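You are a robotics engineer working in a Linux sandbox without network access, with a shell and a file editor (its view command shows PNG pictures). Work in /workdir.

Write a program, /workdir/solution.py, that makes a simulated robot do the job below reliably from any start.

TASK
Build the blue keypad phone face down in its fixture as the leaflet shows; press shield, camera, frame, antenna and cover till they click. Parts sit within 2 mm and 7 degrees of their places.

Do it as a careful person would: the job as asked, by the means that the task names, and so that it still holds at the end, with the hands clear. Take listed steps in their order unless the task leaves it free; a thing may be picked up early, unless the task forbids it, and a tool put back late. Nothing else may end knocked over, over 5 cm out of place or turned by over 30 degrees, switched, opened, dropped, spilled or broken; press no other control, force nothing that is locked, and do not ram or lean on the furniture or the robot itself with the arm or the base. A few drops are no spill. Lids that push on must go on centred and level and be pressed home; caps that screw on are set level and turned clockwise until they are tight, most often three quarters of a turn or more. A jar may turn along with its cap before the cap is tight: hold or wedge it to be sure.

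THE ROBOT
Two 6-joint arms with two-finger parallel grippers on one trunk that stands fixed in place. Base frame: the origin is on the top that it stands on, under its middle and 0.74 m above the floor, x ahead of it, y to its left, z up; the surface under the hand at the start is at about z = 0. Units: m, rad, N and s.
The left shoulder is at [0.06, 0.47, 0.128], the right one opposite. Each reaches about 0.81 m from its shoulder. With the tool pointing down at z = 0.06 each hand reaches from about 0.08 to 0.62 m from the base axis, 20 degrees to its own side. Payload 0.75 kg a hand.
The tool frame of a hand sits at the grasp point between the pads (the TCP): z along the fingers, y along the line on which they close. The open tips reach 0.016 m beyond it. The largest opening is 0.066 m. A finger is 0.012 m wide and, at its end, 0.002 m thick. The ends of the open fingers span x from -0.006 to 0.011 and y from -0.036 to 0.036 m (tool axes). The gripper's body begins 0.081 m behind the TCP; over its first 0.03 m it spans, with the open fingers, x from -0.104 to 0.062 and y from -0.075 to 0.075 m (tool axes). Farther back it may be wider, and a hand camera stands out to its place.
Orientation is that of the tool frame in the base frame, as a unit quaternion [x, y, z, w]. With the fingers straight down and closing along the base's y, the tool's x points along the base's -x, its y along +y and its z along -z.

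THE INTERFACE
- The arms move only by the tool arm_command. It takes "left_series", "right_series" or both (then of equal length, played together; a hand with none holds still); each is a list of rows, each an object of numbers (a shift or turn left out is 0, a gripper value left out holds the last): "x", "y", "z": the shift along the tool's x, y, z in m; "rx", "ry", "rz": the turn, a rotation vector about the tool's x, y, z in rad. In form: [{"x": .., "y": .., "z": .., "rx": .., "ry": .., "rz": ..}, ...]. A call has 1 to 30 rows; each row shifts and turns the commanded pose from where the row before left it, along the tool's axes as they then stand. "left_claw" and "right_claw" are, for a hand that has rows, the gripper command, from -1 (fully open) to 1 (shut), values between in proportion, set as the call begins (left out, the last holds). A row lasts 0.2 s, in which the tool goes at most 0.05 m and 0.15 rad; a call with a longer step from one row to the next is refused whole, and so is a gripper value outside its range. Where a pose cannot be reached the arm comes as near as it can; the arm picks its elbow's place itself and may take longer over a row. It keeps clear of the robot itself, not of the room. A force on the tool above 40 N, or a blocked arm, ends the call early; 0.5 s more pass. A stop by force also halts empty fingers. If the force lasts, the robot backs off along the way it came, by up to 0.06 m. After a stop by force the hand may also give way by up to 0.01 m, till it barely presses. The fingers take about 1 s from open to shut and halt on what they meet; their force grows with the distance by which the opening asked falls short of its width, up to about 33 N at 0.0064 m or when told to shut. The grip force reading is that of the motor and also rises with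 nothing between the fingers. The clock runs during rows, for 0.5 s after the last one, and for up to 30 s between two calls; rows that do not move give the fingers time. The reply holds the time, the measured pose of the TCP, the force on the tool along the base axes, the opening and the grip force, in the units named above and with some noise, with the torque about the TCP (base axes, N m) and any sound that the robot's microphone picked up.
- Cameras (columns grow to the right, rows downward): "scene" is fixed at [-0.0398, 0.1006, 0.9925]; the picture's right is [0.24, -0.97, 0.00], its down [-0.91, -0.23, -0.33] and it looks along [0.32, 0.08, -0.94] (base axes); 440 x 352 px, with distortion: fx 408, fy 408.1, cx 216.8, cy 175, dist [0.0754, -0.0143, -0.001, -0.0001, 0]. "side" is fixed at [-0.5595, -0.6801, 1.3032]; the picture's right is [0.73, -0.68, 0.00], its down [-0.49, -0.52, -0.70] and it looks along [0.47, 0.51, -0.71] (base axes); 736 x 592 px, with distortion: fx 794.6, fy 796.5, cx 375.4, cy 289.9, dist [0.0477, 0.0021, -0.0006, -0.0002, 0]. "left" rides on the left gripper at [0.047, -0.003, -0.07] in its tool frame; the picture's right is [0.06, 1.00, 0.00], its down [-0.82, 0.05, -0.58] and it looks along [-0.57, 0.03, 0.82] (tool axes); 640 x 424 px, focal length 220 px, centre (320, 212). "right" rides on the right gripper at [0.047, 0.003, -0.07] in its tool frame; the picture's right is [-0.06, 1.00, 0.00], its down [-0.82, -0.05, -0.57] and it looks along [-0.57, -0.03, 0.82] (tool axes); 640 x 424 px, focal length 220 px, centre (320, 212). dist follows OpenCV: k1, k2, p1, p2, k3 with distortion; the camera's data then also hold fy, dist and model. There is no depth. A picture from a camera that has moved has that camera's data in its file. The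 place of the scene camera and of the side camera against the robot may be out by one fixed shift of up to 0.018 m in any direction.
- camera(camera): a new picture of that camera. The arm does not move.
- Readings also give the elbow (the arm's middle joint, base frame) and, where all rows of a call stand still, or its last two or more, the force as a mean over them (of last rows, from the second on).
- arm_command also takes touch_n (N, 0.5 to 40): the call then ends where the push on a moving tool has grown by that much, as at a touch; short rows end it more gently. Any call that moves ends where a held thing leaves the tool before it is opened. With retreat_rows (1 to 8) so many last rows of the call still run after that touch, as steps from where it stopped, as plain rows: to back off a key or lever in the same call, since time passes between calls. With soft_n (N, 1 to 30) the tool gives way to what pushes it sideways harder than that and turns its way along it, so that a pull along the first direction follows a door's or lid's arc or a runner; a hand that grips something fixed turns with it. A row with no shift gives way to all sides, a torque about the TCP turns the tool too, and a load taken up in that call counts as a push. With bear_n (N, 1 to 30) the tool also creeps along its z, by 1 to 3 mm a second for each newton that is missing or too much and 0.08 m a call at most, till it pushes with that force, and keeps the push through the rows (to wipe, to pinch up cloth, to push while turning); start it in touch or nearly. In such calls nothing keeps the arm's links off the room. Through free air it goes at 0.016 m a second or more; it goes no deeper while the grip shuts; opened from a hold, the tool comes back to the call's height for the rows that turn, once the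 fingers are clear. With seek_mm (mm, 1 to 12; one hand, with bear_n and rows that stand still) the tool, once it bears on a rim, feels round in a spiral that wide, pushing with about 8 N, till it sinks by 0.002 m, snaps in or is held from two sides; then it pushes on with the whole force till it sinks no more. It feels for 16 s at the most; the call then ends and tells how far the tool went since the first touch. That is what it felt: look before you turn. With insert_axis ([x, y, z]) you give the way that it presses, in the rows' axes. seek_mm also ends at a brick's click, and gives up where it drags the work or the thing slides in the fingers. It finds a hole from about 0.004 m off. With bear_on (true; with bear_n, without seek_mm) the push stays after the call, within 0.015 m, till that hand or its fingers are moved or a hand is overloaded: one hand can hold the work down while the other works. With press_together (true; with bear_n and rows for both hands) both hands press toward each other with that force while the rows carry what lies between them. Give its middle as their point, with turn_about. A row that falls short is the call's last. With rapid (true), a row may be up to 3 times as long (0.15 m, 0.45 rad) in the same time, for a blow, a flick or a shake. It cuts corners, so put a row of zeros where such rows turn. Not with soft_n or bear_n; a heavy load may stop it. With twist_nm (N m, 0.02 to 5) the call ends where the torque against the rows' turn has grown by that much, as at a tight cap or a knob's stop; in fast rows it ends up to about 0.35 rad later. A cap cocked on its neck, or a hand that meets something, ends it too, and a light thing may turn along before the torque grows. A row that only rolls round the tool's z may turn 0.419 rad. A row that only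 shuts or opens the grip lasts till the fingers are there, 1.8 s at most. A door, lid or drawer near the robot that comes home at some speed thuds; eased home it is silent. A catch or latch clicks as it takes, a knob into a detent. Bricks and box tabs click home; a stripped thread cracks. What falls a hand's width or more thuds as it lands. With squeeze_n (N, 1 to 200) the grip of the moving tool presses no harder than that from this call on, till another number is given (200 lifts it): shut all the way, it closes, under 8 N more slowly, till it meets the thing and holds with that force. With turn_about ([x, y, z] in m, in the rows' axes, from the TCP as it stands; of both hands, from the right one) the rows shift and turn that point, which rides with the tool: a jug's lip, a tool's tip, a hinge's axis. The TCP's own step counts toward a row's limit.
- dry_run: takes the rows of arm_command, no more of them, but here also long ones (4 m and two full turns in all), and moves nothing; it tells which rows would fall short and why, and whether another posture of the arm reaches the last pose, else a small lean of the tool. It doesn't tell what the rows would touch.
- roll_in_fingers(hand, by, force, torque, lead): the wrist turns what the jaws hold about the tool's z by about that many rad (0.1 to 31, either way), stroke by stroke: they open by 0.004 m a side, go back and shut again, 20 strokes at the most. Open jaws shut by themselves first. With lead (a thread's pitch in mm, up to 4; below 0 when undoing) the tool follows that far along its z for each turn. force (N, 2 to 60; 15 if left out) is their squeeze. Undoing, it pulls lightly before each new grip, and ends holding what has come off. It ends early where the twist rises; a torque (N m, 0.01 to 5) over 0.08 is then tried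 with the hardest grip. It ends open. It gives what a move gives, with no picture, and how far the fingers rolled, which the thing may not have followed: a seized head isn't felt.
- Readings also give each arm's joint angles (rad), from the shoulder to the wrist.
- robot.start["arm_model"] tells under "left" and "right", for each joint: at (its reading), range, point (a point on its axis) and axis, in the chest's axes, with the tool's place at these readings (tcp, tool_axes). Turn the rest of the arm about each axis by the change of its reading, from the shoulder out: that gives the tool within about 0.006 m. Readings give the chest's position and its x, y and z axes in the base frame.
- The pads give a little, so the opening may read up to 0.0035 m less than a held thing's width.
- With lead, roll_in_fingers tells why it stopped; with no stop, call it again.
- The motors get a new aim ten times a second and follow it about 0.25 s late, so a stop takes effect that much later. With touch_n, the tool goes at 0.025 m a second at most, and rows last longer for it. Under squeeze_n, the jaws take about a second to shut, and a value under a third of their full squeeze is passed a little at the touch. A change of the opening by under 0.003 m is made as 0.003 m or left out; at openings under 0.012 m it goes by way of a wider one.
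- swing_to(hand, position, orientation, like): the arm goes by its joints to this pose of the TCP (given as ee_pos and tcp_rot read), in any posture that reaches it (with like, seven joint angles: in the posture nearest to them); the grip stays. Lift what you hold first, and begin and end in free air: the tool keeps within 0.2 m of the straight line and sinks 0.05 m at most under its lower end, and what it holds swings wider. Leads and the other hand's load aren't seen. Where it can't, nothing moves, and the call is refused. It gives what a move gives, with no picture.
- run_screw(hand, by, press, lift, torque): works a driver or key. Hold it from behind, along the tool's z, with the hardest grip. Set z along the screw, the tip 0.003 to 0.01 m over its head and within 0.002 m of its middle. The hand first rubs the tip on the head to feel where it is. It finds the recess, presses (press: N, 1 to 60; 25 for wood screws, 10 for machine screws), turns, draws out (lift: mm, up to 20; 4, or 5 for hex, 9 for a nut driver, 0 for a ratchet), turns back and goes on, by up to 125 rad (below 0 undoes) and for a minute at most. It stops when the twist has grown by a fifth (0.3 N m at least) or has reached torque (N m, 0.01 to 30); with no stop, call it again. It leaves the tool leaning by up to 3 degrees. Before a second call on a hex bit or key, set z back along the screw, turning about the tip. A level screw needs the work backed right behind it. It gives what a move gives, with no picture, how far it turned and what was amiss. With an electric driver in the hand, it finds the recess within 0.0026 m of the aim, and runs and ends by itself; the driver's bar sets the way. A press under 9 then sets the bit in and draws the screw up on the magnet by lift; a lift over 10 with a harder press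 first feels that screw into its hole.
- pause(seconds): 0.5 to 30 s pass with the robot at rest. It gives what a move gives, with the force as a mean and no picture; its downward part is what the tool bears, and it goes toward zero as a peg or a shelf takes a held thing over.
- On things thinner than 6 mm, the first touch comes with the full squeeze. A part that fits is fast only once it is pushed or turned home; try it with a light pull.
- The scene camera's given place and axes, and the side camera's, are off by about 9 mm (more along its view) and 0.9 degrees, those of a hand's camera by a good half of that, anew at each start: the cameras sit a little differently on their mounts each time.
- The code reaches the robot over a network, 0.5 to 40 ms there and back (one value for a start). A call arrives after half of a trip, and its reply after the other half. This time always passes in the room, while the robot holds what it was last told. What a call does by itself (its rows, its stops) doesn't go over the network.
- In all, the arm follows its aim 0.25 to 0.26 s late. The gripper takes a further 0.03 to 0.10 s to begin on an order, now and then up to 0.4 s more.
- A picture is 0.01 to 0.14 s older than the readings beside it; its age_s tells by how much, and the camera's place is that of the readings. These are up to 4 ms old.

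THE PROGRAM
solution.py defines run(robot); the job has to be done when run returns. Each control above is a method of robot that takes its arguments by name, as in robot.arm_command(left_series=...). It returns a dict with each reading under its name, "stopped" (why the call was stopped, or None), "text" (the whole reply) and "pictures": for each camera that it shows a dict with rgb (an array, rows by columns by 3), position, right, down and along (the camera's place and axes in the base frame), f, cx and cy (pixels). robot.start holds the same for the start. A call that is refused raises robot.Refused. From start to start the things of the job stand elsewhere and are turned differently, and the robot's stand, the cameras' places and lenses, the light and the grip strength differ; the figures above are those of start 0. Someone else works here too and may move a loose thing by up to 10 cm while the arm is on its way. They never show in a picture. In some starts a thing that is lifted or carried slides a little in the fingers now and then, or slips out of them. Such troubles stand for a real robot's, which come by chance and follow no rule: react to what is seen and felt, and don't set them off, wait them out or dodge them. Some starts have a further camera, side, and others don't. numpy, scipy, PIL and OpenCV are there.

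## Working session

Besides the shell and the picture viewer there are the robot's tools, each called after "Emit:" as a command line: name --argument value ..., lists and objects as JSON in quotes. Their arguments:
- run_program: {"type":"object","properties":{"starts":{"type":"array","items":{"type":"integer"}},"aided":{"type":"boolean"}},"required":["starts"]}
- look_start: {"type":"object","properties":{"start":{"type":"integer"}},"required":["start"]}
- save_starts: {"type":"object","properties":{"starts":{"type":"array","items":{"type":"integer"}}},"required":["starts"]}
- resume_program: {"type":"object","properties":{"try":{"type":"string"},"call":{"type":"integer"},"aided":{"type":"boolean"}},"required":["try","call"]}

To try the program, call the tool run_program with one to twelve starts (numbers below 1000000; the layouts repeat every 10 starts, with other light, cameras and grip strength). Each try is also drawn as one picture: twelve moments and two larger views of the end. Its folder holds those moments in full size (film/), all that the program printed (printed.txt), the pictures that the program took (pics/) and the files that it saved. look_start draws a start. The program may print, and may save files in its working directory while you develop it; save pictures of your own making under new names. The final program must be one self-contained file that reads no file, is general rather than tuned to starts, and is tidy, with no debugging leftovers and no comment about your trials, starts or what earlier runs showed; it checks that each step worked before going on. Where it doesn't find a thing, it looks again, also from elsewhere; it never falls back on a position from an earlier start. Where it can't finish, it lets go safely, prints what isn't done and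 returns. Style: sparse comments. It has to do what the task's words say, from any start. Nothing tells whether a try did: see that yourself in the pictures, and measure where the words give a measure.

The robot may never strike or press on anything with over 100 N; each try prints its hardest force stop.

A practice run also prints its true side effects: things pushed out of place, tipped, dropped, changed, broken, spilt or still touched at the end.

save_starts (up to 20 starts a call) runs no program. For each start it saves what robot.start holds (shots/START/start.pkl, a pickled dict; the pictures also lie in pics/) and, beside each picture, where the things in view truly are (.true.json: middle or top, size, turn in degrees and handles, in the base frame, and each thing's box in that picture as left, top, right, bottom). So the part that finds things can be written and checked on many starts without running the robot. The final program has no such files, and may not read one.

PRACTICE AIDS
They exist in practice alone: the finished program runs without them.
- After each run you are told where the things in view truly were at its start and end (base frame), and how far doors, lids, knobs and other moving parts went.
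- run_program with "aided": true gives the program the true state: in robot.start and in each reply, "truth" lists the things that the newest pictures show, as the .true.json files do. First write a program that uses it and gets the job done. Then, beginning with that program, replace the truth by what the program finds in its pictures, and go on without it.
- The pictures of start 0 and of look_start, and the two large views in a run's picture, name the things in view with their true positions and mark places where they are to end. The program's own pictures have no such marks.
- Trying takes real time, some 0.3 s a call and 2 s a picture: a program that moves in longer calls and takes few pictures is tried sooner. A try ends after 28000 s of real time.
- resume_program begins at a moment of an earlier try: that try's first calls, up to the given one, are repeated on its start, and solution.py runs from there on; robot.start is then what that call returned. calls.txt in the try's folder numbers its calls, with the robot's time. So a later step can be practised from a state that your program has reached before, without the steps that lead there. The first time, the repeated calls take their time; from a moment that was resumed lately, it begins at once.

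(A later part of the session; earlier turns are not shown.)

```bash
cd /workdir; cat src/f_arm.py src/b_world.py
```

```text
# ---------------------------------------------------------------- arms

TIP = frame(3.5, 0, 15.8) @ DOWN                        # between the fingertips, z up along the fingers
PLAY = np.array([4, 10.5, 8, 4, 2, 5]) / 1000           # how far friction holds each joint back, rad
STIFFNESS = np.array([43, 265, 227, 10.4, 37, 10.4]) * 1000
LOWEST, HIGHEST = np.array([-3, -1.2, 0.62, -3, 0.2, -2.95]), np.array([3, 1.2, 3.05, 3, 2.15, 2.95])


class Trouble(Exception):
    pass


class Mishap(Trouble):
    """A part is not where it should be, and has to be looked for."""


def raised(T, height):
    return frame(z=height) @ T


def between(A, B, step, turn):
    v = untwist(inv(A) @ B)
    n = int(np.ceil(max(norm(v[:3]) / step, norm(v[3:]) / turn, 1e-6)))
    return [A @ twist(v * k / n) for k in range(1, n + 1)]


def row(A, B):
    v = untwist(inv(A) @ B)
    return dict(zip(('x', 'y', 'z', 'rx', 'ry', 'rz'), map(float, np.r_[v[:3] / 1000, v[3:]])))


class Arm(Limb):
    """Moves the fingertips to true poses, allowing for the readings' errors and the joints' sag and play."""

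    def __init__(self, robot, world, name):
        super().__init__(world, name, robot.start)
        self.robot, self.held, self.shots, self.clicks = robot, None, 0, 0
        self.sag, self.trend = np.array([0, -9, 0, 8, -1, 0]) / 1000, np.zeros(6)
        self.rebase()

    def rebase(self):
        self.command, self.aim = self.reading, inverse(self.side, self.reading)

    def tips(self):
        self.assume(self.reading)
        return self.tool.pose() @ TIP

    def outward(self, T):
        return T[:2, 3] - (60, 470 * self.side)

    def joints_for(self, tips):
        T = inv(self.base.pose()) @ tips @ inv(self.wrist.state @ self.tool.state @ TIP)
        return inverse(self.side, T) - self.linkage.state

    def reaches(self, tips):
        if not all(((LOWEST < q) & (q < HIGHEST)).all() for q in map(self.joints_for, (tips, raised(tips, 25)))):
            return False
        if norm(self.outward(tips)) > 260:
            return True
        out, near = (forward(self.side, self.joints_for(frame(*self.outward(tips) * share) @ tips) + self.sag)[0]
                     for share in (0.5, -0.035))
        reply = self.robot.dry_run(**{self.name + '_series': [row(self.command, out), row(out, near)]})
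        return 'fall short' not in reply['text']

    def rows_through(self, path, load=0.0):
        rows = []
        for q in path:
            self.trend = np.where(np.abs(q - self.aim) > 3e-4, np.sign(q - self.aim), self.trend)
            self.aim = q
            lead = self.sag + PLAY * self.trend + load
            lead[1] += max(norm(self.outward(forward(self.side, q)[0])) - 400, 0) * (2.5 * self.trend[1] - 5) / 1e5
            for T in between(self.command, forward(self.side, q + lead)[0], 49, 0.148):
                rows.append(row(self.command, T))
                self.command = T
        return rows

    def listen(self, reply):
        self.clicks += 'snap' in reply['text'] or 'click' in reply['text']

    def send(self, rows, **options):
        """Plays the rows; tells whether all of them ran."""
        for first in range(0, len(rows), 30):
            reply = self.robot.arm_command(**{self.name + '_series': rows[first:first + 30]}, **options)
            self.note(reply)
            self.force = np.array(reply.get(self.name + '_mean force', reply[self.name + '_force']))
            self.listen(reply)
            stopped = reply['stopped'] or 'out of reach' in reply['text']
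            if stopped:
                self.rebase()
            if self.held and (self.opening < self.held.width - 3 or 'left the tool' in reply['text']):
                raise Mishap(f'the {self.held.kind.name} slipped out of the fingers')
            if stopped:
                return False
        return True

    def go(self, *goals, step=35):
        path = [self.aim]
        for goal in goals:
            start, end = forward(self.side, path[-1])[0], forward(self.side, self.joints_for(goal))[0]
            path += [inverse(self.side, T) for T in between(start, end, step, 0.11)]
        return self.send(self.rows_through(path[1:]) + [{}])

    def push(self, force):
        """Aims the soft joints so far beyond their place that the tips press straight down."""
        T, screws = forward(self.side, self.aim)
        down = np.array([0, 0, -force])
        load = screws.T @ np.r_[down, np.cross((T @ TIP)[:3, 3], down)] / STIFFNESS
        self.trend = np.sign(load) * (np.abs(load) > 1e-3)
        return self.send(self.rows_through([self.aim], load) + [{}] * 3)

    def learn(self, gain):
        self.sag += gain * np.clip(self.aim - inverse(self.side, self.reading), -0.015, 0.015)

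    def travel(self, goal, height=55):
        """Up, across and down; higher if something stops the arm."""
        for extra in (0, 25, 60):
            here = self.tips()
            level = max(height + extra, min(here[2, 3], goal[2, 3]))
            if norm(goal[:2, 3] - here[:2, 3]) < 15 and not extra:
                level = min(here[2, 3], goal[2, 3])
            if self.go(*(raised(T, level - T[2, 3]) for T in (here, goal) if T[2, 3] < level - 1), goal):
                return self.learn(0.5)
        raise Trouble(f'the {self.name} arm was stopped on its way')

    def miss(self, goal, sideways, upward):
        """How far the tips are from the goal, as a share of the tolerances."""
        off = six(inv(goal) @ self.tips())
        return max(norm(off[:2]) / sideways, abs(off[2]) / upward, norm(off[3:]) / (0.4 + sideways / 2))

    def settle(self, goal, sideways, upward, tries=10):
        """Comes down till the tips are on the goal, with a slight swing that turns every joint; False if they are blocked."""
        out = np.r_[self.outward(goal), 0] / norm(self.outward(goal))
        top = raised(goal, 6)
        top[:3, :3] = Rotation.from_rotvec(1.6 * np.cross((0, 0, 1), out) + 1.2 * out, degrees=True).as_matrix() @ top[:3, :3]
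        for n in range(tries):
            high, low = self.joints_for(top), self.joints_for(goal)
            rows = self.rows_through([high]) + [{}] + self.rows_through([(high + low) / 2, low]) + [{}]
            if not self.send(rows) or self.force[2] > 9 and self.tips()[2, 3] > goal[2, 3] + 1:
                return False
            if self.miss(goal, sideways, upward) < 1 + n / 10:
                return True
            self.learn(max(0.8 / (1 + n / 2), 0.3))
        return True

    def grip(self, opening):
        self.send([{}], squeeze_n=14, **{self.name + '_claw': float(np.clip(1 - opening / 33, -1, 1))})

    def picture(self):
        reply = self.robot.camera(camera=self.name)
        self.listen(reply)
        shot = reply['pictures'][self.name]
        self.shots += 1
        self.mount = self.mount @ twist(untwist(inv(self.reading @ self.mount) @ camera_pose(shot)) / self.shots)
        picture = Picture(shot, self)
        self.reading = picture.reading
        self.assume(self.reading)
        return picture

# ---------------------------------------------------------------- what is known, as one Kalman filter

class World:
    def __init__(self):
        self.bodies, self.P = [], np.zeros((0, 0))

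    def shift(self, step):
        for body in self.bodies:
            body.shift(step[body.slot])

    def snapshot(self):
        return [(body.parent, body.state.copy()) for body in self.bodies], self.P.copy()

    def restore(self, snapshot):
        for body, (parent, state) in zip(self.bodies, snapshot[0]):
            body.parent, body.state = parent, state.copy()
        self.P = snapshot[1].copy()

    def measure(self, H, surprise, sigma):
        gain = self.P @ H.T @ inv(H @ self.P @ H.T + np.diag(np.square(sigma)))
        self.P = self.P - gain @ H @ self.P
        self.shift(gain @ surprise)


class Body:
    """A pose in its parent's frame, uncertain by sigma (mm and degrees along its own axes)."""

    def __init__(self, world, parent, state, sigma, shape=None):
        self.world, self.parent, self.state, self.shape, self.sigma = world, parent, state, shape, sigma
        self.slot = slice(len(world.P), len(world.P) + 6)
        self.match, self.seen = 0.0, 0
        world.bodies.append(self)
        world.P = block_diag(world.P, np.zeros((6, 6)))
        self.loosen(sigma)

    def local(self):
        return self.state, adjoint(self.state)

    def shift(self, step):
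        self.state = self.state @ twist(step)

    def pose(self):
        return self.parent.pose() @ self.local()[0] if self.parent else self.local()[0]

    def screws(self):
        if self.parent:
            J, above = self.parent.screws(), adjoint(self.parent.pose())
        else:
            J, above = np.zeros((6, len(self.world.P))), np.eye(6)
        J[:, self.slot] = above @ self.local()[1]
        return J

    def against(self, other):
        """How the filter's state moves this body against another, along its own axes."""
        return adjoint(inv(self.pose())) @ (self.screws() - (other.screws() if other else 0))

    def doubt(self, other):
        G = self.against(other)
        return np.sqrt(np.maximum(np.diag(G @ self.world.P @ G.T), 0)) / DEGREES

    def loosen(self, sigma):
        self.world.P[self.slot, self.slot] += np.diag((DEGREES * sigma) ** 2)

    def put(self, parent, state, sigma):
        self.parent, self.state = parent, state
        self.world.P[self.slot] = self.world.P[:, self.slot] = 0
        self.loosen(sigma)

    def attach(self, parent):
        F = np.eye(len(self.world.P))
        F[self.slot] = self.against(parent)
        self.world.P = F @ self.world.P @ F.T
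        self.parent, self.state = parent, inv(parent.pose()) @ self.pose() if parent else self.pose()

    def turn(self, yaw):
        F = np.eye(len(self.world.P))
        F[self.slot, self.slot] = adjoint(frame(yaw=-yaw))
        self.state, self.world.P = self.state @ frame(yaw=yaw), F @ self.world.P @ F.T

    def fade(self, keep):
        self.state = twist(keep * untwist(self.state))
        self.world.P[self.slot] *= keep
        self.world.P[:, self.slot] *= keep
        self.loosen(np.sqrt(1 - keep ** 2) * np.array(self.sigma))


class Linkage(Body):
    """An arm at its joint readings; its state is the errors of those readings."""

    def __init__(self, world, base, side):
        super().__init__(world, base, np.zeros(6), (0.005, 0.015, 0.015, 1.5, 2.5, 4))
        self.side, self.readings, self.cached = side, np.zeros(6), (None, None)

    def local(self):
        q = self.readings + self.state
        if not np.array_equal(q, self.cached[0]):
            self.cached = q, forward(self.side, q)
        return self.cached[1]

    def shift(self, step):
        self.state = self.state + step
```

```bash
cd /workdir; cat src/e_vision.py; cat src/d_models.py
```

```text
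# ---------------------------------------------------------------- vision

FINGER = np.array([(14.9, 14.5, -15), (8.5, 1.35, 15.8), (8.5, 0, 15.8), (-1.45, 0, 15.8), (-16.2, 4.1, -25)])
SLACK = DEGREES * (0.08, 0.08, 0.08, 0.04, 0.04, 0.04)


class Picture:
    def __init__(self, shot, arm):
        self.rgb, self.arm, self.opening = shot['rgb'].astype(np.float32), arm, arm.opening
        self.f, self.centre = shot['f'], np.array([shot['cx'] - 0.5, shot['cy'] - 0.5])
        self.size = np.array(self.rgb.shape[1::-1])
        self.reading = camera_pose(shot) @ inv(arm.mount)

    def seen_pose(self, body):
        return inv(self.arm.camera.pose()) @ body.pose()

    def project(self, points):
        return points[..., :2] / np.maximum(points[..., 2:], 5) * self.f + self.centre

    def rays(self, pixels):
        return np.c_[(pixels - self.centre) / self.f, np.ones(len(pixels))]

    def finger_corners(self):
        return [(FINGER + (0, self.opening / 2, 0)) * (1, side, 1) for side in (-1, 1)]

    def fingers(self, fine=1):
        mask = np.zeros(self.size[::-1] * fine, np.uint8)
        for corners, border in zip(self.finger_corners(), (-9, self.size[0] + 9)):
            line = self.project(moved(self.seen_pose(self.arm.tool), corners))
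            line = np.vstack([(border, line[0, 1] - 8), line, 4 * line[-1] - 3 * line[-2], (border, 900)])
            cv2.fillPoly(mask, [np.int32(((line + 0.5) * fine - 0.5) * 16)], 1, shift=4)
        return mask

    def redness(self, body, point):
        self.arm.assume(self.reading)
        u, v = self.project(moved(self.seen_pose(body), point))
        red, green, blue = cv2.getRectSubPix(self.rgb, (3, 3), (u, v)).mean((0, 1)) + 10
        return red / (green + blue)

    def shows(self, body):
        points = moved(self.seen_pose(body), body.shape.high)
        pixels = self.project(points)
        return ((points[:, 2] > 30) & (pixels > 0).all(1) & (pixels < self.size).all(1)).any() and points[:, 2].min() > 10


def camera_pose(shot):
    T = frame(*np.multiply(shot['position'], 1000))
    T[:3, :3] = Rotation.from_matrix(np.c_[shot['right'], shot['down'], shot['along']]).as_matrix()
    return T


def render(picture, bodies, fine=4):
    """Colours of the bodies as the picture should show them, and which layer owns each pixel."""
    jobs, spread = [], []
    for body in bodies:
        shape, T, level = body.shape, picture.seen_pose(body), body.pose()[2, 3]
        low, high = picture.project(moved(T, shape.low)), picture.project(moved(T, shape.high))
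        quads = np.stack([low, low[shape.next], high[shape.next], high], 1)
        facing = ((inv(T)[:3, 3] - shape.low) * shape.outward).sum(1) > 0
        spread += [low, high]
        jobs += [(level + layer[0], body, layer, quads, facing) for layer in shape.layers]
    spread = np.vstack(spread)
    corner = np.clip(spread.min(0) - 8, 0, picture.size - 16).astype(int)
    w, h = np.clip(spread.max(0) + 8, corner + 16, picture.size).astype(int) - corner
    canvas = np.empty((h * fine, w * fine, 3), np.uint8)
    cv2.rectangle(canvas, (0, 0), (w * fine, h * fine), BOARD, -1)
    for body in bodies:
        if body.shape.ground:
            apron = np.c_[rect(0, 0, *(2 * body.shape.half + 14)), np.full(4, body.shape.low[0, 2])]
            apron = picture.project(moved(picture.seen_pose(body), apron)) - corner
            cv2.fillPoly(canvas, [np.int32(apron * fine)], body.shape.ground)
    owner = np.zeros((h, w), np.uint16)
    jobs.sort(key=lambda job: job[0])
    for k, (_, body, (z, ends, top, side, _), quads, facing) in enumerate(jobs, 1):
        mine = quads[ends[0]:ends[-1]] - corner
        faces = []
        if side and facing[ends[0]:ends[-1]].any():
            faces.append((mine[facing[ends[0]:ends[-1]]], side))
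        if top:
            faces.append((np.split(mine[:, 3], ends[1:-1] - ends[0]), top))
        for loops, colour in faces:
            cv2.fillPoly(canvas, [np.int32(((loop + 0.5) * fine - 0.5) * 16) for loop in loops], colour, shift=4)
            cv2.fillPoly(owner, [np.int32(loop * 16) for loop in loops], k, shift=4)
    colours = cv2.resize(canvas, (w, h), interpolation=cv2.INTER_AREA).astype(np.float32)
    return colours, owner, corner, np.array([(0, 0, 1)] + [(bodies.index(j[1]), j[2][0], j[2][4]) for j in jobs])


def slopes(image, pixels, normals, taps):
    along = normals[:, ::-1] * [-1, 1]
    total = 0
    for side in (-1, 0, 1):
        grid = np.float32(pixels[:, None] + side * along[:, None] + taps[:, None] * normals[:, None])
        total = total + cv2.remap(image, grid[..., 0], grid[..., 1], cv2.INTER_CUBIC, borderMode=cv2.BORDER_REPLICATE)
    return (total[:, 2:] - total[:, :-2]) / 3


def edge_offsets(picture, colours, corner, pixels, normals, shiny, reach, blur):
    """For each drawn edge, the three likeliest offsets to the picture's edge, and how well each matches."""
    image = picture.rgb if blur < 1 else cv2.GaussianBlur(picture.rgb, (0, 0), np.sqrt(blur ** 2 - 0.4))
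    step = 0.5 if blur < 1 else 1.0
    half, shifts = int(round(3 * max(blur, 0.8) / step)), int(reach / step)
    model = slopes(colours, pixels - corner, normals, step * np.arange(-half - 1, half + 2))
    real = slopes(image, pixels, normals, step * np.arange(-half - shifts - 1, half + shifts + 2))
    window = np.hanning(2 * half + 5)[2:-2].astype(np.float32)
    product, energy = (np.lib.stride_tricks.sliding_window_view(a, 2 * half + 1, axis=1) for a in (real, (real ** 2).sum(2)))
    product, energy = np.einsum('nsct,ntc->ns', product, model * window[:, None]), energy @ window
    size = np.sqrt((model ** 2).sum(2) @ window + 1e-6)[:, None]
    score = product / size / np.sqrt(energy + (0.06 * size) ** 2 + 150)
    score[shiny] = np.maximum(score[shiny], -0.9 * score[shiny])
    a, b, c = score[:, :-2], score[:, 1:-1], score[:, 2:]
    peaks = np.where((b > a) & (b >= c), np.maximum(b, 0), 0)
    best = np.argsort(-peaks, axis=1)[:, :3]
    a, b, c, quality = (np.take_along_axis(x, best, 1) for x in (a, b, c, peaks))
    return step * (best + 1 - shifts + np.clip(0.5 * (a - c) / np.minimum(a - 2 * b + c, -1e-6), -1, 1)), quality


def body_edges(picture, bodies, blur):
    colours, owner, corner, layers = render(picture, bodies)
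    colours = cv2.GaussianBlur(colours, (0, 0), blur)
    gx, gy = (cv2.Sobel(colours, -1, *d, scale=1 / 8) for d in ((1, 0), (0, 1)))
    xx, yy, xy = (cv2.transform(a * b, np.ones((1, 3))) for a, b in ((gx, gx), (gy, gy), (gx, gy)))
    strength = np.sqrt(xx + yy)
    h, w = owner.shape
    free = cv2.dilate(picture.fingers(), np.ones((7, 7), np.uint8))[corner[1]:corner[1] + h, corner[0]:corner[0] + w] == 0
    cells = (strength * free)[2:2 + (h - 4) // 3 * 3, 2:2 + (w - 4) // 3 * 3]
    cells = cells.reshape(len(cells) // 3, 3, -1, 3).transpose(0, 2, 1, 3).reshape(len(cells) // 3, -1, 9)
    row, col = np.nonzero(cells.max(2) > 8 / blur)
    best = cells[row, col].argmax(1)
    v, u = 2 + 3 * row + best // 3, 2 + 3 * col + best % 3
    angle = 0.5 * np.arctan2(2 * xy[v, u], xx[v, u] - yy[v, u])
    du, dv = np.rint(np.cos(angle)).astype(int), np.rint(np.sin(angle)).astype(int)
    front = cv2.dilate(owner, np.ones((3, 3), np.uint8))[v, u]
    keep = (strength[v, u] >= np.maximum(strength[v + dv, u + du], strength[v - dv, u - du])) & (front > 0)
    u, v, angle, (which, height, _) = u[keep], v[keep], angle[keep], layers[front[keep]].T
    shiny = cv2.dilate(np.uint8(layers[:, 2])[owner], np.ones((3, 3), np.uint8))[v, u] > 0
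    pixels, which = np.c_[u, v] + corner * 1.0, which.astype(int)
    rays, T = picture.rays(pixels), np.array([picture.seen_pose(body) for body in bodies])[which]
    depth = (height + (T[:, :3, 2] * T[:, :3, 3]).sum(1)) / (rays * T[:, :3, 2]).sum(1)
    return colours, corner, pixels, np.c_[np.cos(angle), np.sin(angle)], shiny, which, rays * depth[:, None]


def finger_edges(picture, bodies, blur):
    cover = cv2.resize(np.float32(picture.fingers(4)), tuple(picture.size), interpolation=cv2.INTER_AREA)
    colours = cv2.GaussianBlur(np.dstack([170 - 140 * cover] * 3), (0, 0), blur)
    points, normals = [], []
    for corners in picture.finger_corners():
        corners = moved(picture.seen_pose(bodies[0]), corners)
        for a, b, shares in ((1, 0, (0.03, 0.8, 30)), (1, 2, (0.5, 0.5, 1)), (2, 3, (0.15, 0.85, 5)), (3, 4, (0.05, 0.8, 30))):
            along = np.diff(picture.project(corners[[a, b]]), axis=0)[0]
            points += [corners[a] + share * (corners[b] - corners[a]) for share in np.linspace(*shares)]
            normals += [along[::-1] * (1, -1) / norm(along)] * shares[2]
    points, nothing = np.array(points), np.zeros(len(points), int)
    return colours, np.zeros(2), picture.project(points), np.array(normals), nothing > 0, nothing, points


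def fit(picture, bodies, reaches=(4, 2.5), edges=body_edges):
    """Updates the filter so that the bodies' edges lie on the picture's; notes on each body how well it matches."""
    camera = picture.arm.camera
    world, done = camera.world, 0
    picture.arm.assume(picture.reading)
    for reach in reaches:
        blur = 0.65 if reach <= 5 else reach / 7
        colours, corner, pixels, normals, shiny, which, points = edges(picture, bodies, blur)
        for body in bodies:
            body.match, body.seen = 0.0, 0
        if len(pixels) < 6:
            world.shift(np.zeros(len(world.P)) - done)
            return None
        offsets, quality = edge_offsets(picture, colours, corner, pixels, normals, shiny, reach, blur)
        pull = np.c_[normals, -(normals * points[:, :2] / points[:, 2:]).sum(1)] * picture.f / points[:, 2:]
        J, slack = np.zeros((len(pixels), 6 * len(bodies))), []
        for k, body in enumerate(bodies):
            back, mine = inv(picture.seen_pose(body)), which == k
            local = pull[mine] @ back[:3, :3].T
            J[mine, 6 * k:6 * k + 6] = np.c_[local, np.cross(moved(back, points[mine]), local)]
            share = 0.12 / (body.shape.radius if body.shape else 30)
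            slack += [np.eye(3) * 0.07 ** 2 + np.outer(back[:3, 3], back[:3, 3]) * share ** 2, np.diag(np.square([2, 2, 1])) * share ** 2]
        G = np.vstack([body.against(camera) for body in bodies])
        S = G @ world.P @ G.T + block_diag(*slack) + (G[:, camera.slot] * SLACK ** 2) @ G[:, camera.slot].T
        already = J @ G @ (np.zeros(len(world.P)) + done)
        change = np.zeros(len(pixels))
        for spread in np.geomspace(reach / 1.6, 0.6 * blur + 0.1, 10):
            belief = quality ** 4 * np.exp(-0.5 * ((offsets - change[:, None]) / spread) ** 2)
            sure = belief.sum(1)
            aim = (belief * offsets).sum(1) / (sure + 1e-12)
            weighted = J.T * (sure / (sure + 0.15) / (spread + 0.5) ** 2)
            A = weighted @ J
            mix = inv(np.eye(len(A)) + A @ S)
            push = mix @ (weighted @ (aim + already))
            change = J @ (S @ push) - already
        step = world.P @ (G.T @ push)
        world.shift(step - done)
        done = step
        agree = (quality * (np.abs(offsets - change[:, None]) < 0.9)).max(1)
        for k in np.unique(which):
            bodies[k].match, bodies[k].seen = agree[which == k].mean(), (which == k).sum()
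    P = world.P - world.P @ G.T @ mix @ A @ G @ world.P
    world.P = (P + P.T) / 2
    return dict(pixels=pixels, normals=normals, J=J, S=S, weight=sure / (sure + 0.15), residual=aim - change, agree=agree, which=which)


def contours(rgb, blur=1.1):
    """Colour gradients, scaled so that shade and contrast matter little."""
    smooth = cv2.GaussianBlur(np.log(np.maximum(rgb, 0) + 12), (0, 0), blur)
    gx, gy = (cv2.Sobel(smooth, -1, *d, scale=blur / 8) for d in ((1, 0), (0, 1)))
    size = np.sqrt((gx * gx + gy * gy).sum(2, keepdims=True) + 0.05 ** 2)
    return gx / size, gy / size


def plan_of(shape, yaw, scale):
    half = int(np.abs(moved(frame(yaw=yaw), shape.low)[:, :2]).max() * scale) + 5
    plan = np.full((8 * half + 4, 8 * half + 4, 3), shape.ground or BOARD, np.uint8)
    corners = (moved(frame(yaw=yaw), shape.high)[:, :2] * scale + half + 0.5) * 4 - 0.5
    for _, ends, top, _, _ in sorted(shape.layers, key=lambda layer: layer[0]):
        if top:
            cv2.fillPoly(plan, np.split(np.int32(corners[ends[0]:ends[-1]] * 16), ends[1:-1] - ends[0]), top, shift=4)
    return cv2.resize(plan, (2 * half + 1,) * 2, interpolation=cv2.INTER_AREA).astype(np.float32)


def candidates(picture, pose, shape, span, turn, count=3):
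    """Likely poses of a shape that lies in the plane of the given pose, within span and turn of it, best first."""
    picture.arm.assume(picture.reading)
    T = inv(picture.arm.camera.pose()) @ pose
    scale = float(np.clip(22 / shape.radius, 0.3 if span > 60 else 0.55, 1.6))
    half = int((span + shape.radius) * scale) + 6
    x, y = np.meshgrid(*[np.arange(-half, half + 1) / scale] * 2)
    grid = np.float32(picture.project(moved(T, np.stack([x, y, np.full_like(x, 0.7 * shape.top)], -1))))
    shrink = max(picture.f / norm(T[:3, 3]) / scale, 1)
    view = cv2.remap(cv2.GaussianBlur(picture.rgb, (0, 0), 0.4 * shrink), grid, None, cv2.INTER_LINEAR,
                     borderMode=cv2.BORDER_REPLICATE)
    shown = cv2.remap(1 - picture.fingers(), grid, None, cv2.INTER_NEAREST)
    shown = cv2.erode(shown, np.ones((3, 3), np.uint8)).astype(np.float32)
    seen = [g * shown[..., None] for g in contours(view)]
    found, steps = [], int(turn / np.degrees(2.2 / scale / shape.radius) + 0.7)
    for yaw in np.linspace(-turn, turn, 2 * steps + 1) if steps else [0]:
        model = contours(plan_of(shape, yaw, scale))
        weight = sum((g * g).sum(2) for g in model)
        score = sum(cv2.matchTemplate(a, b, cv2.TM_CCORR) for a, b in zip(seen, model))
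        score /= cv2.matchTemplate(shown, weight, cv2.TM_CCORR) + 0.25 * weight.sum()
        middle = len(score) // 2
        peaks = (score == cv2.dilate(score, np.ones((7, 7), np.uint8))) & (score > 0.6 * score.max())
        for v, u in zip(*np.nonzero(peaks)):
            if np.hypot(u - middle, v - middle) <= span * scale:
                found.append((score[v, u], (u - middle) / scale, (v - middle) / scale, yaw))
    kept = []
    for c in sorted(found, reverse=True):
        if all(np.hypot(c[1] - k[1], c[2] - k[2]) > 4 / scale or abs(c[3] - k[3]) > 20 for k in kept):
            kept.append(c)
        if len(kept) == count:
            break
    return [(score, pose @ frame(x, y, 0, yaw)) for score, x, y, yaw in kept]


class Limb:
    """An arm's place in the filter: its base, joints, tool and camera."""

    def __init__(self, world, name, start):
        self.name, self.side = name, 1 if name == 'left' else -1
        self.note(start)
        self.mount = inv(self.reading) @ camera_pose(start['pictures'][name])
        self.base = Body(world, None, np.eye(4), (2, 2, 2, 0.3, 0.3, 0.3))
        self.linkage = Linkage(world, self.base, self.side)
        self.wrist = Body(world, self.linkage, np.eye(4), (1, 1, 1, 0.3, 0.3, 0.3))
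        self.tool = Body(world, self.wrist, np.eye(4), (0.35, 0.35, 0.35, 0.15, 0.15, 0.15))
        self.camera = Body(world, self.tool, self.mount, (4, 4, 4, 0.6, 0.6, 0.6))
        self.linkage.readings, self.assumed = inverse(self.side, self.reading), self.reading

    def note(self, reply):
        self.reading = frame(*np.multiply(reply[self.name + '_ee_pos'], 1000))
        self.reading[:3, :3] = Rotation.from_quat(reply[self.name + '_tcp_rot']).as_matrix()
        self.opening = reply[self.name + '_gripper_width'] * 1000

    def assume(self, reading):
        if reading is not self.assumed:
            step = untwist(inv(self.assumed) @ reading)
            self.tool.fade(np.exp(-(norm(step[:3]) + 150 * norm(step[3:])) / 150))
            self.linkage.readings, self.assumed = inverse(self.side, reading), reading


# ---------------------------------------------------------------- the kit

BOARD, BLUE, STEEL, GOLD = (200, 185, 155), (52, 70, 112), (170, 160, 150), (215, 165, 80)
MAT, PLATE = (60, 120, 135), (150, 140, 135)
GREY, BLACK, WHITE, ORANGE = (80, 79, 80), (30, 28, 28), (225, 215, 200), (215, 110, 45)
CASE = rect(0, 0, 134, 56, 7)
CAVITY = rect(0, 0, 130.8, 52.8, 5.4)


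def brackets(x, y, w, h, long_x, long_y, thick, z0, z1, colour, side=1.0, inset=0.0):
    out = []
    for sx in (-1, 1):
        for sy in (-1, 1):
            out += prism(rect(x + sx * (w - long_x) / 2, y + sy * (h + thick + inset) / 2, long_x, thick - inset), z0, z1, colour, side=side)
            out += prism(rect(x + sx * (w + thick + inset) / 2, y + sy * (h - long_y) / 2, thick - inset, long_y), z0, z1, colour, side=side)
    return out


def fixture_model():
    out = prism(rect(0, 0, 182, 90.8, 6), -6, 0, PLATE, shiny=True) + paint([(89.9, 0), (77, 11), (77, -11)], 0, (190, 60, 50))
    out += brackets(0, 0, 134.8, 56.8, 22, 22, 5.9, 0, 2.45, np.multiply(ORANGE, 0.8), 0.7)
    out += brackets(0, 0, 134.8, 56.8, 22, 22, 5.9, 2.45, 4.9, ORANGE, 0.75, 1.7)
    for x in (-83, 83):
        for y in (-37.1, 37.1):
            out += prism(disc(x, y, 7.7), 0, 0.8, (185, 175, 165), shiny=True)
    return out


def shell_model():
    dark = np.multiply(BLUE, 0.4)
    out = prism(CASE, 0, 1.5, np.multiply(BLUE, 0.7), [rect(-26, 0, 51, 41)], 0.7) + prism(CASE, 1.5, 7.1, BLUE, [CAVITY])
    out += paint(rect(30, 0, 40, 32), 1.5, (95, 100, 95))
    for x, pin in ((-59.5, 16.5), (58, -16.5)):
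        out += prism(disc(x, pin, 5.6), 1.5, 5.6, BLUE) + prism(disc(x, -pin, 5.6), 1.5, 5.6, BLUE)
        out += prism(disc(x, pin, 2.6), 5.6, 8.9, np.multiply(BLUE, 0.8))
    for x, w, h, long_x, long_y in ((30, 44.7, 36.7, 7, 7), (58.9, 8.7, 16.7, 4.35, 3), (-59.8, 7.7, 12.7, 3.85, 3)):
        out += brackets(x, 0, w, h, long_x, long_y, 1.1, 1.5, 2.7, dark)
    return out


def main_board_model():
    out = prism(rect(0, 0, 126, 44, 3), 0, 1, (45, 110, 60), [disc(58, -16.5, 3.5), disc(-59.5, 16.5, 3.5)])
    for x, w, h, top in ((-38, 17, 20, 3), (-17, 17, 20, 3), (-59.6, 6, 8, 3.7)):
        out += prism(rect(x, 0, w, h), 1, top, STEEL)
    out += prism(rect(13, 3, 10.5, 10.5), 1, 2.3, (70, 62, 62)) + prism(rect(22, -6, 6, 8), 1, 2.3, (70, 62, 62))
    return out + brackets(16, 0, 27.6, 31.6, 6, 6, 0.8, 1, 3.3, STEEL, 0.6) + brackets(49, 0, 13, 13, 4, 4, 0.8, 1, 3.7, BLACK, 0.6)


def inner_frame_model():
    dark = np.multiply(GREY, 0.6)
    out = prism(CASE, 0, 5.6, GREY, [CAVITY]) + prism(CASE, 5.6, 6.8, GREY, [rect(49, 0, 13.8, 13.8)])
    out += prism(CASE, 6.8, 8.5, GREY, [CAVITY]) + paint(rect(-17, 0, 52, 30, 1), 6.8, WHITE)
    for x, y, w, h, long_x, long_y, top in ((-17, 0, 60.7, 40.7, 9, 9, 9.5), (-56.5, 0, 11.6, 42.6, 5.8, 4, 9.1),
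                                            (58, 16, 8.7, 12.7, 4.35, 3, 8.5)):
        out += brackets(x, y, w, h, long_x, long_y, 0.9, 6.8, top, dark)
    for y, d in ((-12.5, 20.8), (14, 12.8)):
        out += prism(disc(29, y, d + 1.6), 6.8, 9.4, dark, [disc(29, y, d)], 1)
    for y in (-4, 0, 4):
        out += prism(rect(14.1, y, 1.6, 2.4), 6.8, 9.8, GOLD)
    return out


def cover_model():
    out = prism(CASE, 0, 8.8, BLUE) + prism(rect(0, 0, 133, 55, 6.5), 8.8, 9.4, BLUE, side=1)
    out += paint(disc(49, 0, 12), 9.4, WHITE) + paint(disc(49, 0, 8.7), 9.41, BLACK)
    for k in range(-2, 3):
        out += paint(rect(29 + 3 * k, -12.5, 1.2, 14 - 2 * abs(k)), 9.4, (55, 55, 60))
    return out


def display_model():
    out = prism(rect(0, 0, 44, 36, 1), 0, 4, (175, 170, 165), side=0.75, shiny=True)
    out += paint(rect(-16.7, 0, 8.6, 22), 4, (225, 140, 35)) + paint(rect(3, 0, 23.4, 13.8), 4, WHITE, True)
    return out + paint(rect(2.7, 0.6, 16.8, 6.6), 4.01, (125, 118, 105))


def key_sheet_model():
    out = prism(rect(0, 0, 55, 45, 2), 1.8, 5.5, WHITE, side=0.7, shiny=True) + paint(disc(19.7, 0, 10.9), 5.5, (115, 112, 112))
    for x in -19.95 + 9.56 * np.arange(4):
        for y in (-12.45, 0, 12.45):
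            out += paint(disc(x, y, 6.8), 5.5, (150, 145, 142))
    return out


def padded_model(w, h, colour):
    out = prism(rect(0, 0, w, h, 1.4), 0, 3.8, colour, side=0.7, shiny=True)
    return out + paint(rect(0, h / 4, 1.8, 1.8), 3.8, GOLD) + paint(rect(0, -h / 4, 1.8, 1.8), 3.8, GOLD)


def shield_model():
    out = prism(rect(0, 0, 26, 30, 0.8), 0, 3, (165, 155, 145), side=0.7, shiny=True)
    return out + [dot for x in (-8, 0, 8) for y in (-10, 0, 10) for dot in paint(disc(x, y, 1.3), 3, BLACK)]


def camera_model():
    out = prism(rect(0, 0, 12, 12, 0.8), 0, 6.7, (42, 40, 42), side=0.85) + prism(disc(0, 0, 7.6), 6.7, 10.3, (76, 73, 73), side=0.45)
    return out + paint(disc(0, 0, 4.7), 10.3, (48, 58, 115))


def torch_model():
    return prism(rect(0, 0, 8, 12, 1), 0, 6, WHITE, side=0.65, shiny=True) + paint(disc(0, 0, 5), 6, (230, 195, 60))


def motor_model():
    return prism(disc(0, 0, 12), 0, 5.1, (170, 160, 150), side=0.9, shiny=True) + paint(disc(0, 0, 9), 5.1, (55, 95, 150))


def ringer_model():
    out = prism(disc(0, 0, 20), 0, 5.8, (55, 52, 52), side=0.7) + paint(disc(0, 0, 17), 5.8, (130, 128, 128))
    return out + paint(disc(0, 0, 8), 5.81, (175, 168, 158), True)


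def battery_model():
    return prism(rect(0, 0, 60, 40, 1.4), 0, 7, WHITE, side=0.6) + paint(rect(27.6, 0, 4.75, 39.6), 7, (70, 65, 62))


def antenna_model():
    out, turns = prism(rect(0, 0, 11, 42, 1.7), 0, 5.8, (165, 45, 35), side=0.6), (18.2, 8.1, 0, -8.1, -18.2)
    for y in turns:
        out += paint(rect(0, y, 7.4, 1.4), 5.8, GOLD)
    for x, a, b in zip((3, -3, 3, -3), turns, turns[1:]):
        out += paint(rect(x, (a + b) / 2, 1.4, a - b), 5.8, GOLD)
    return out


def shifted(prisms, x, y, z, yaw):
    T = frame(x, y, z, yaw)
    return [([loop @ T[:2, :2].T + (x, y) for loop in loops], z0 + z, z1 + z, *rest) for loops, z0, z1, *rest in prisms]


@dataclass
class Kind:
    name: str
    model: list
    board: str          # the board that it comes on
    stored: tuple       # x, y, z and turn on that board
    stand: tuple        # size of the block under it there
    holder: str
    seat: tuple         # x, y, z in the holder
    guides: float       # how far the seat's guides rise above the part's foot
    grips: list         # x, height and turn of the fingertips on the part, and their lowest z in the holder
    turns: int = 1      # in how many turns it looks the same; 0 if round
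    press: tuple = ()   # the points to press on till it clicks
    hides: tuple = ()


KIT = [
    Kind('front shell', shell_model(), 'large', (0, -126, 7, 2), None, 'fixture', (0, 0, 0), 5,
         [(0, 2.5, 0, 0), (20, 2.5, 0, 0), (35, 2.5, 0, 0)]),
    Kind('display', display_model(), 'small', (-52, -102, 7, 3), (31.7, 23.5), 'front shell', (30, 0, 1.5), 2.2, [(0, 1.2, 0, 1.8)]),
    Kind('key sheet', key_sheet_model(), 'small', (40, -102, 7, -3), (41, 30.5), 'front shell', (-26, 0, -0.2), 2,
         [(0, 2.6, 90, 3.7), (0, 3.2, 0, 7.6)]),
    Kind('microphone', padded_model(7, 12, (65, 135, 65)), 'small', (-22, -34, 7, 0), (5.9, 8.8), 'front shell',
         (-59.8, 0, 1.5), 2.2, [(2.2, 1.8, 0, 5.5)], 2),
    Kind('earpiece', padded_model(8, 16, (60, 57, 58)), 'small', (-66, -34, 7, 0), (6.7, 10.8), 'front shell',
         (58.9, 0, 1.5), 2.2, [(-2.2, 1.8, 0, 5.5)], 2),
    Kind('main board', main_board_model(), 'large', (0, -42, 7, -2), None, 'front shell', (0, 0, 5.6), 3.5, [(8.5, -1.2, 0, 7.2)],
         hides=('display', 'key sheet', 'microphone', 'earpiece')),
    Kind('shield', shield_model(), 'small', (28, -34, 7, 4), (17.6, 19.6), 'main board', (16, 0, 1.1), 2.5, [(0, 0.9, 0, 1)], 2,
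         [(0, 0, 3)]),
    Kind('camera', camera_model(), 'small', (76, -34, 7, 0), (10, 10), 'main board', (49, 0, 1.1), 2.8, [(0, 3, 0, 3.7)], 4,
         [(0, 0, 10.3)]),
    Kind('inner frame', inner_frame_model(), 'large', (0, 42, 0, 1), None, 'front shell', (0, 0, 6.3), 5, [(0, 2.8, 0, 0)], 1,
         [(0, 0, 6.8), (-40, 0, 6.8), (36, 2, 6.8)], ('main board', 'shield')),
    Kind('torch', torch_model(), 'small', (44, 26, 7, 0), (7, 9), 'inner frame', (58, 16, 6.8), 2.5, [(0, 2.5, 0, 8.5)], 2),
    Kind('motor', motor_model(), 'small', (-6, 26, 7, 0), (8, 8), 'inner frame', (29, 14, 6.8), 2.7, [(0, 2.4, 0, 9.4)], 0),
    Kind('ringer', ringer_model(), 'small', (-62, 26, 7, 0), (12.8, 12.8), 'inner frame', (29, -12.5, 6.8), 2.7, [(0, 2.6, 0, 9.4)], 0),
    Kind('battery', battery_model(), 'small', (26, 96, 7, 3), (43, 27.5), 'inner frame', (-17, 0, 6.8), 2.8, [(0, 2.2, 0, 6.8)]),
    Kind('antenna', antenna_model(), 'small', (-62, 96, 7, -3), (9, 31), 'inner frame', (-56.5, 0, 6.8), 2.5, [(0, 2.5, 0, 9.1)], 2,
         [(0, 0, 5.8)]),
    Kind('back cover', cover_model(), 'large', (0, 126, 0, -1), None, 'inner frame', (0, 0, 7.2), 6, [(0, 3, 0, 0)], 1,
         [(0, 0, 9.4), (-40, 0, 9.4), (36, 0, 9.4)]),
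]


def stands_model(board):
    return [block for kind in KIT if kind.board == board and kind.stand
            for block in prism(rect(*kind.stored[:2], *kind.stand), 0, 7, np.multiply(BOARD, 0.87), side=0.3)]


def stocked_model(board):
    return [layer for kind in KIT if kind.board == board for layer in shifted(kind.model, *kind.stored)]
```

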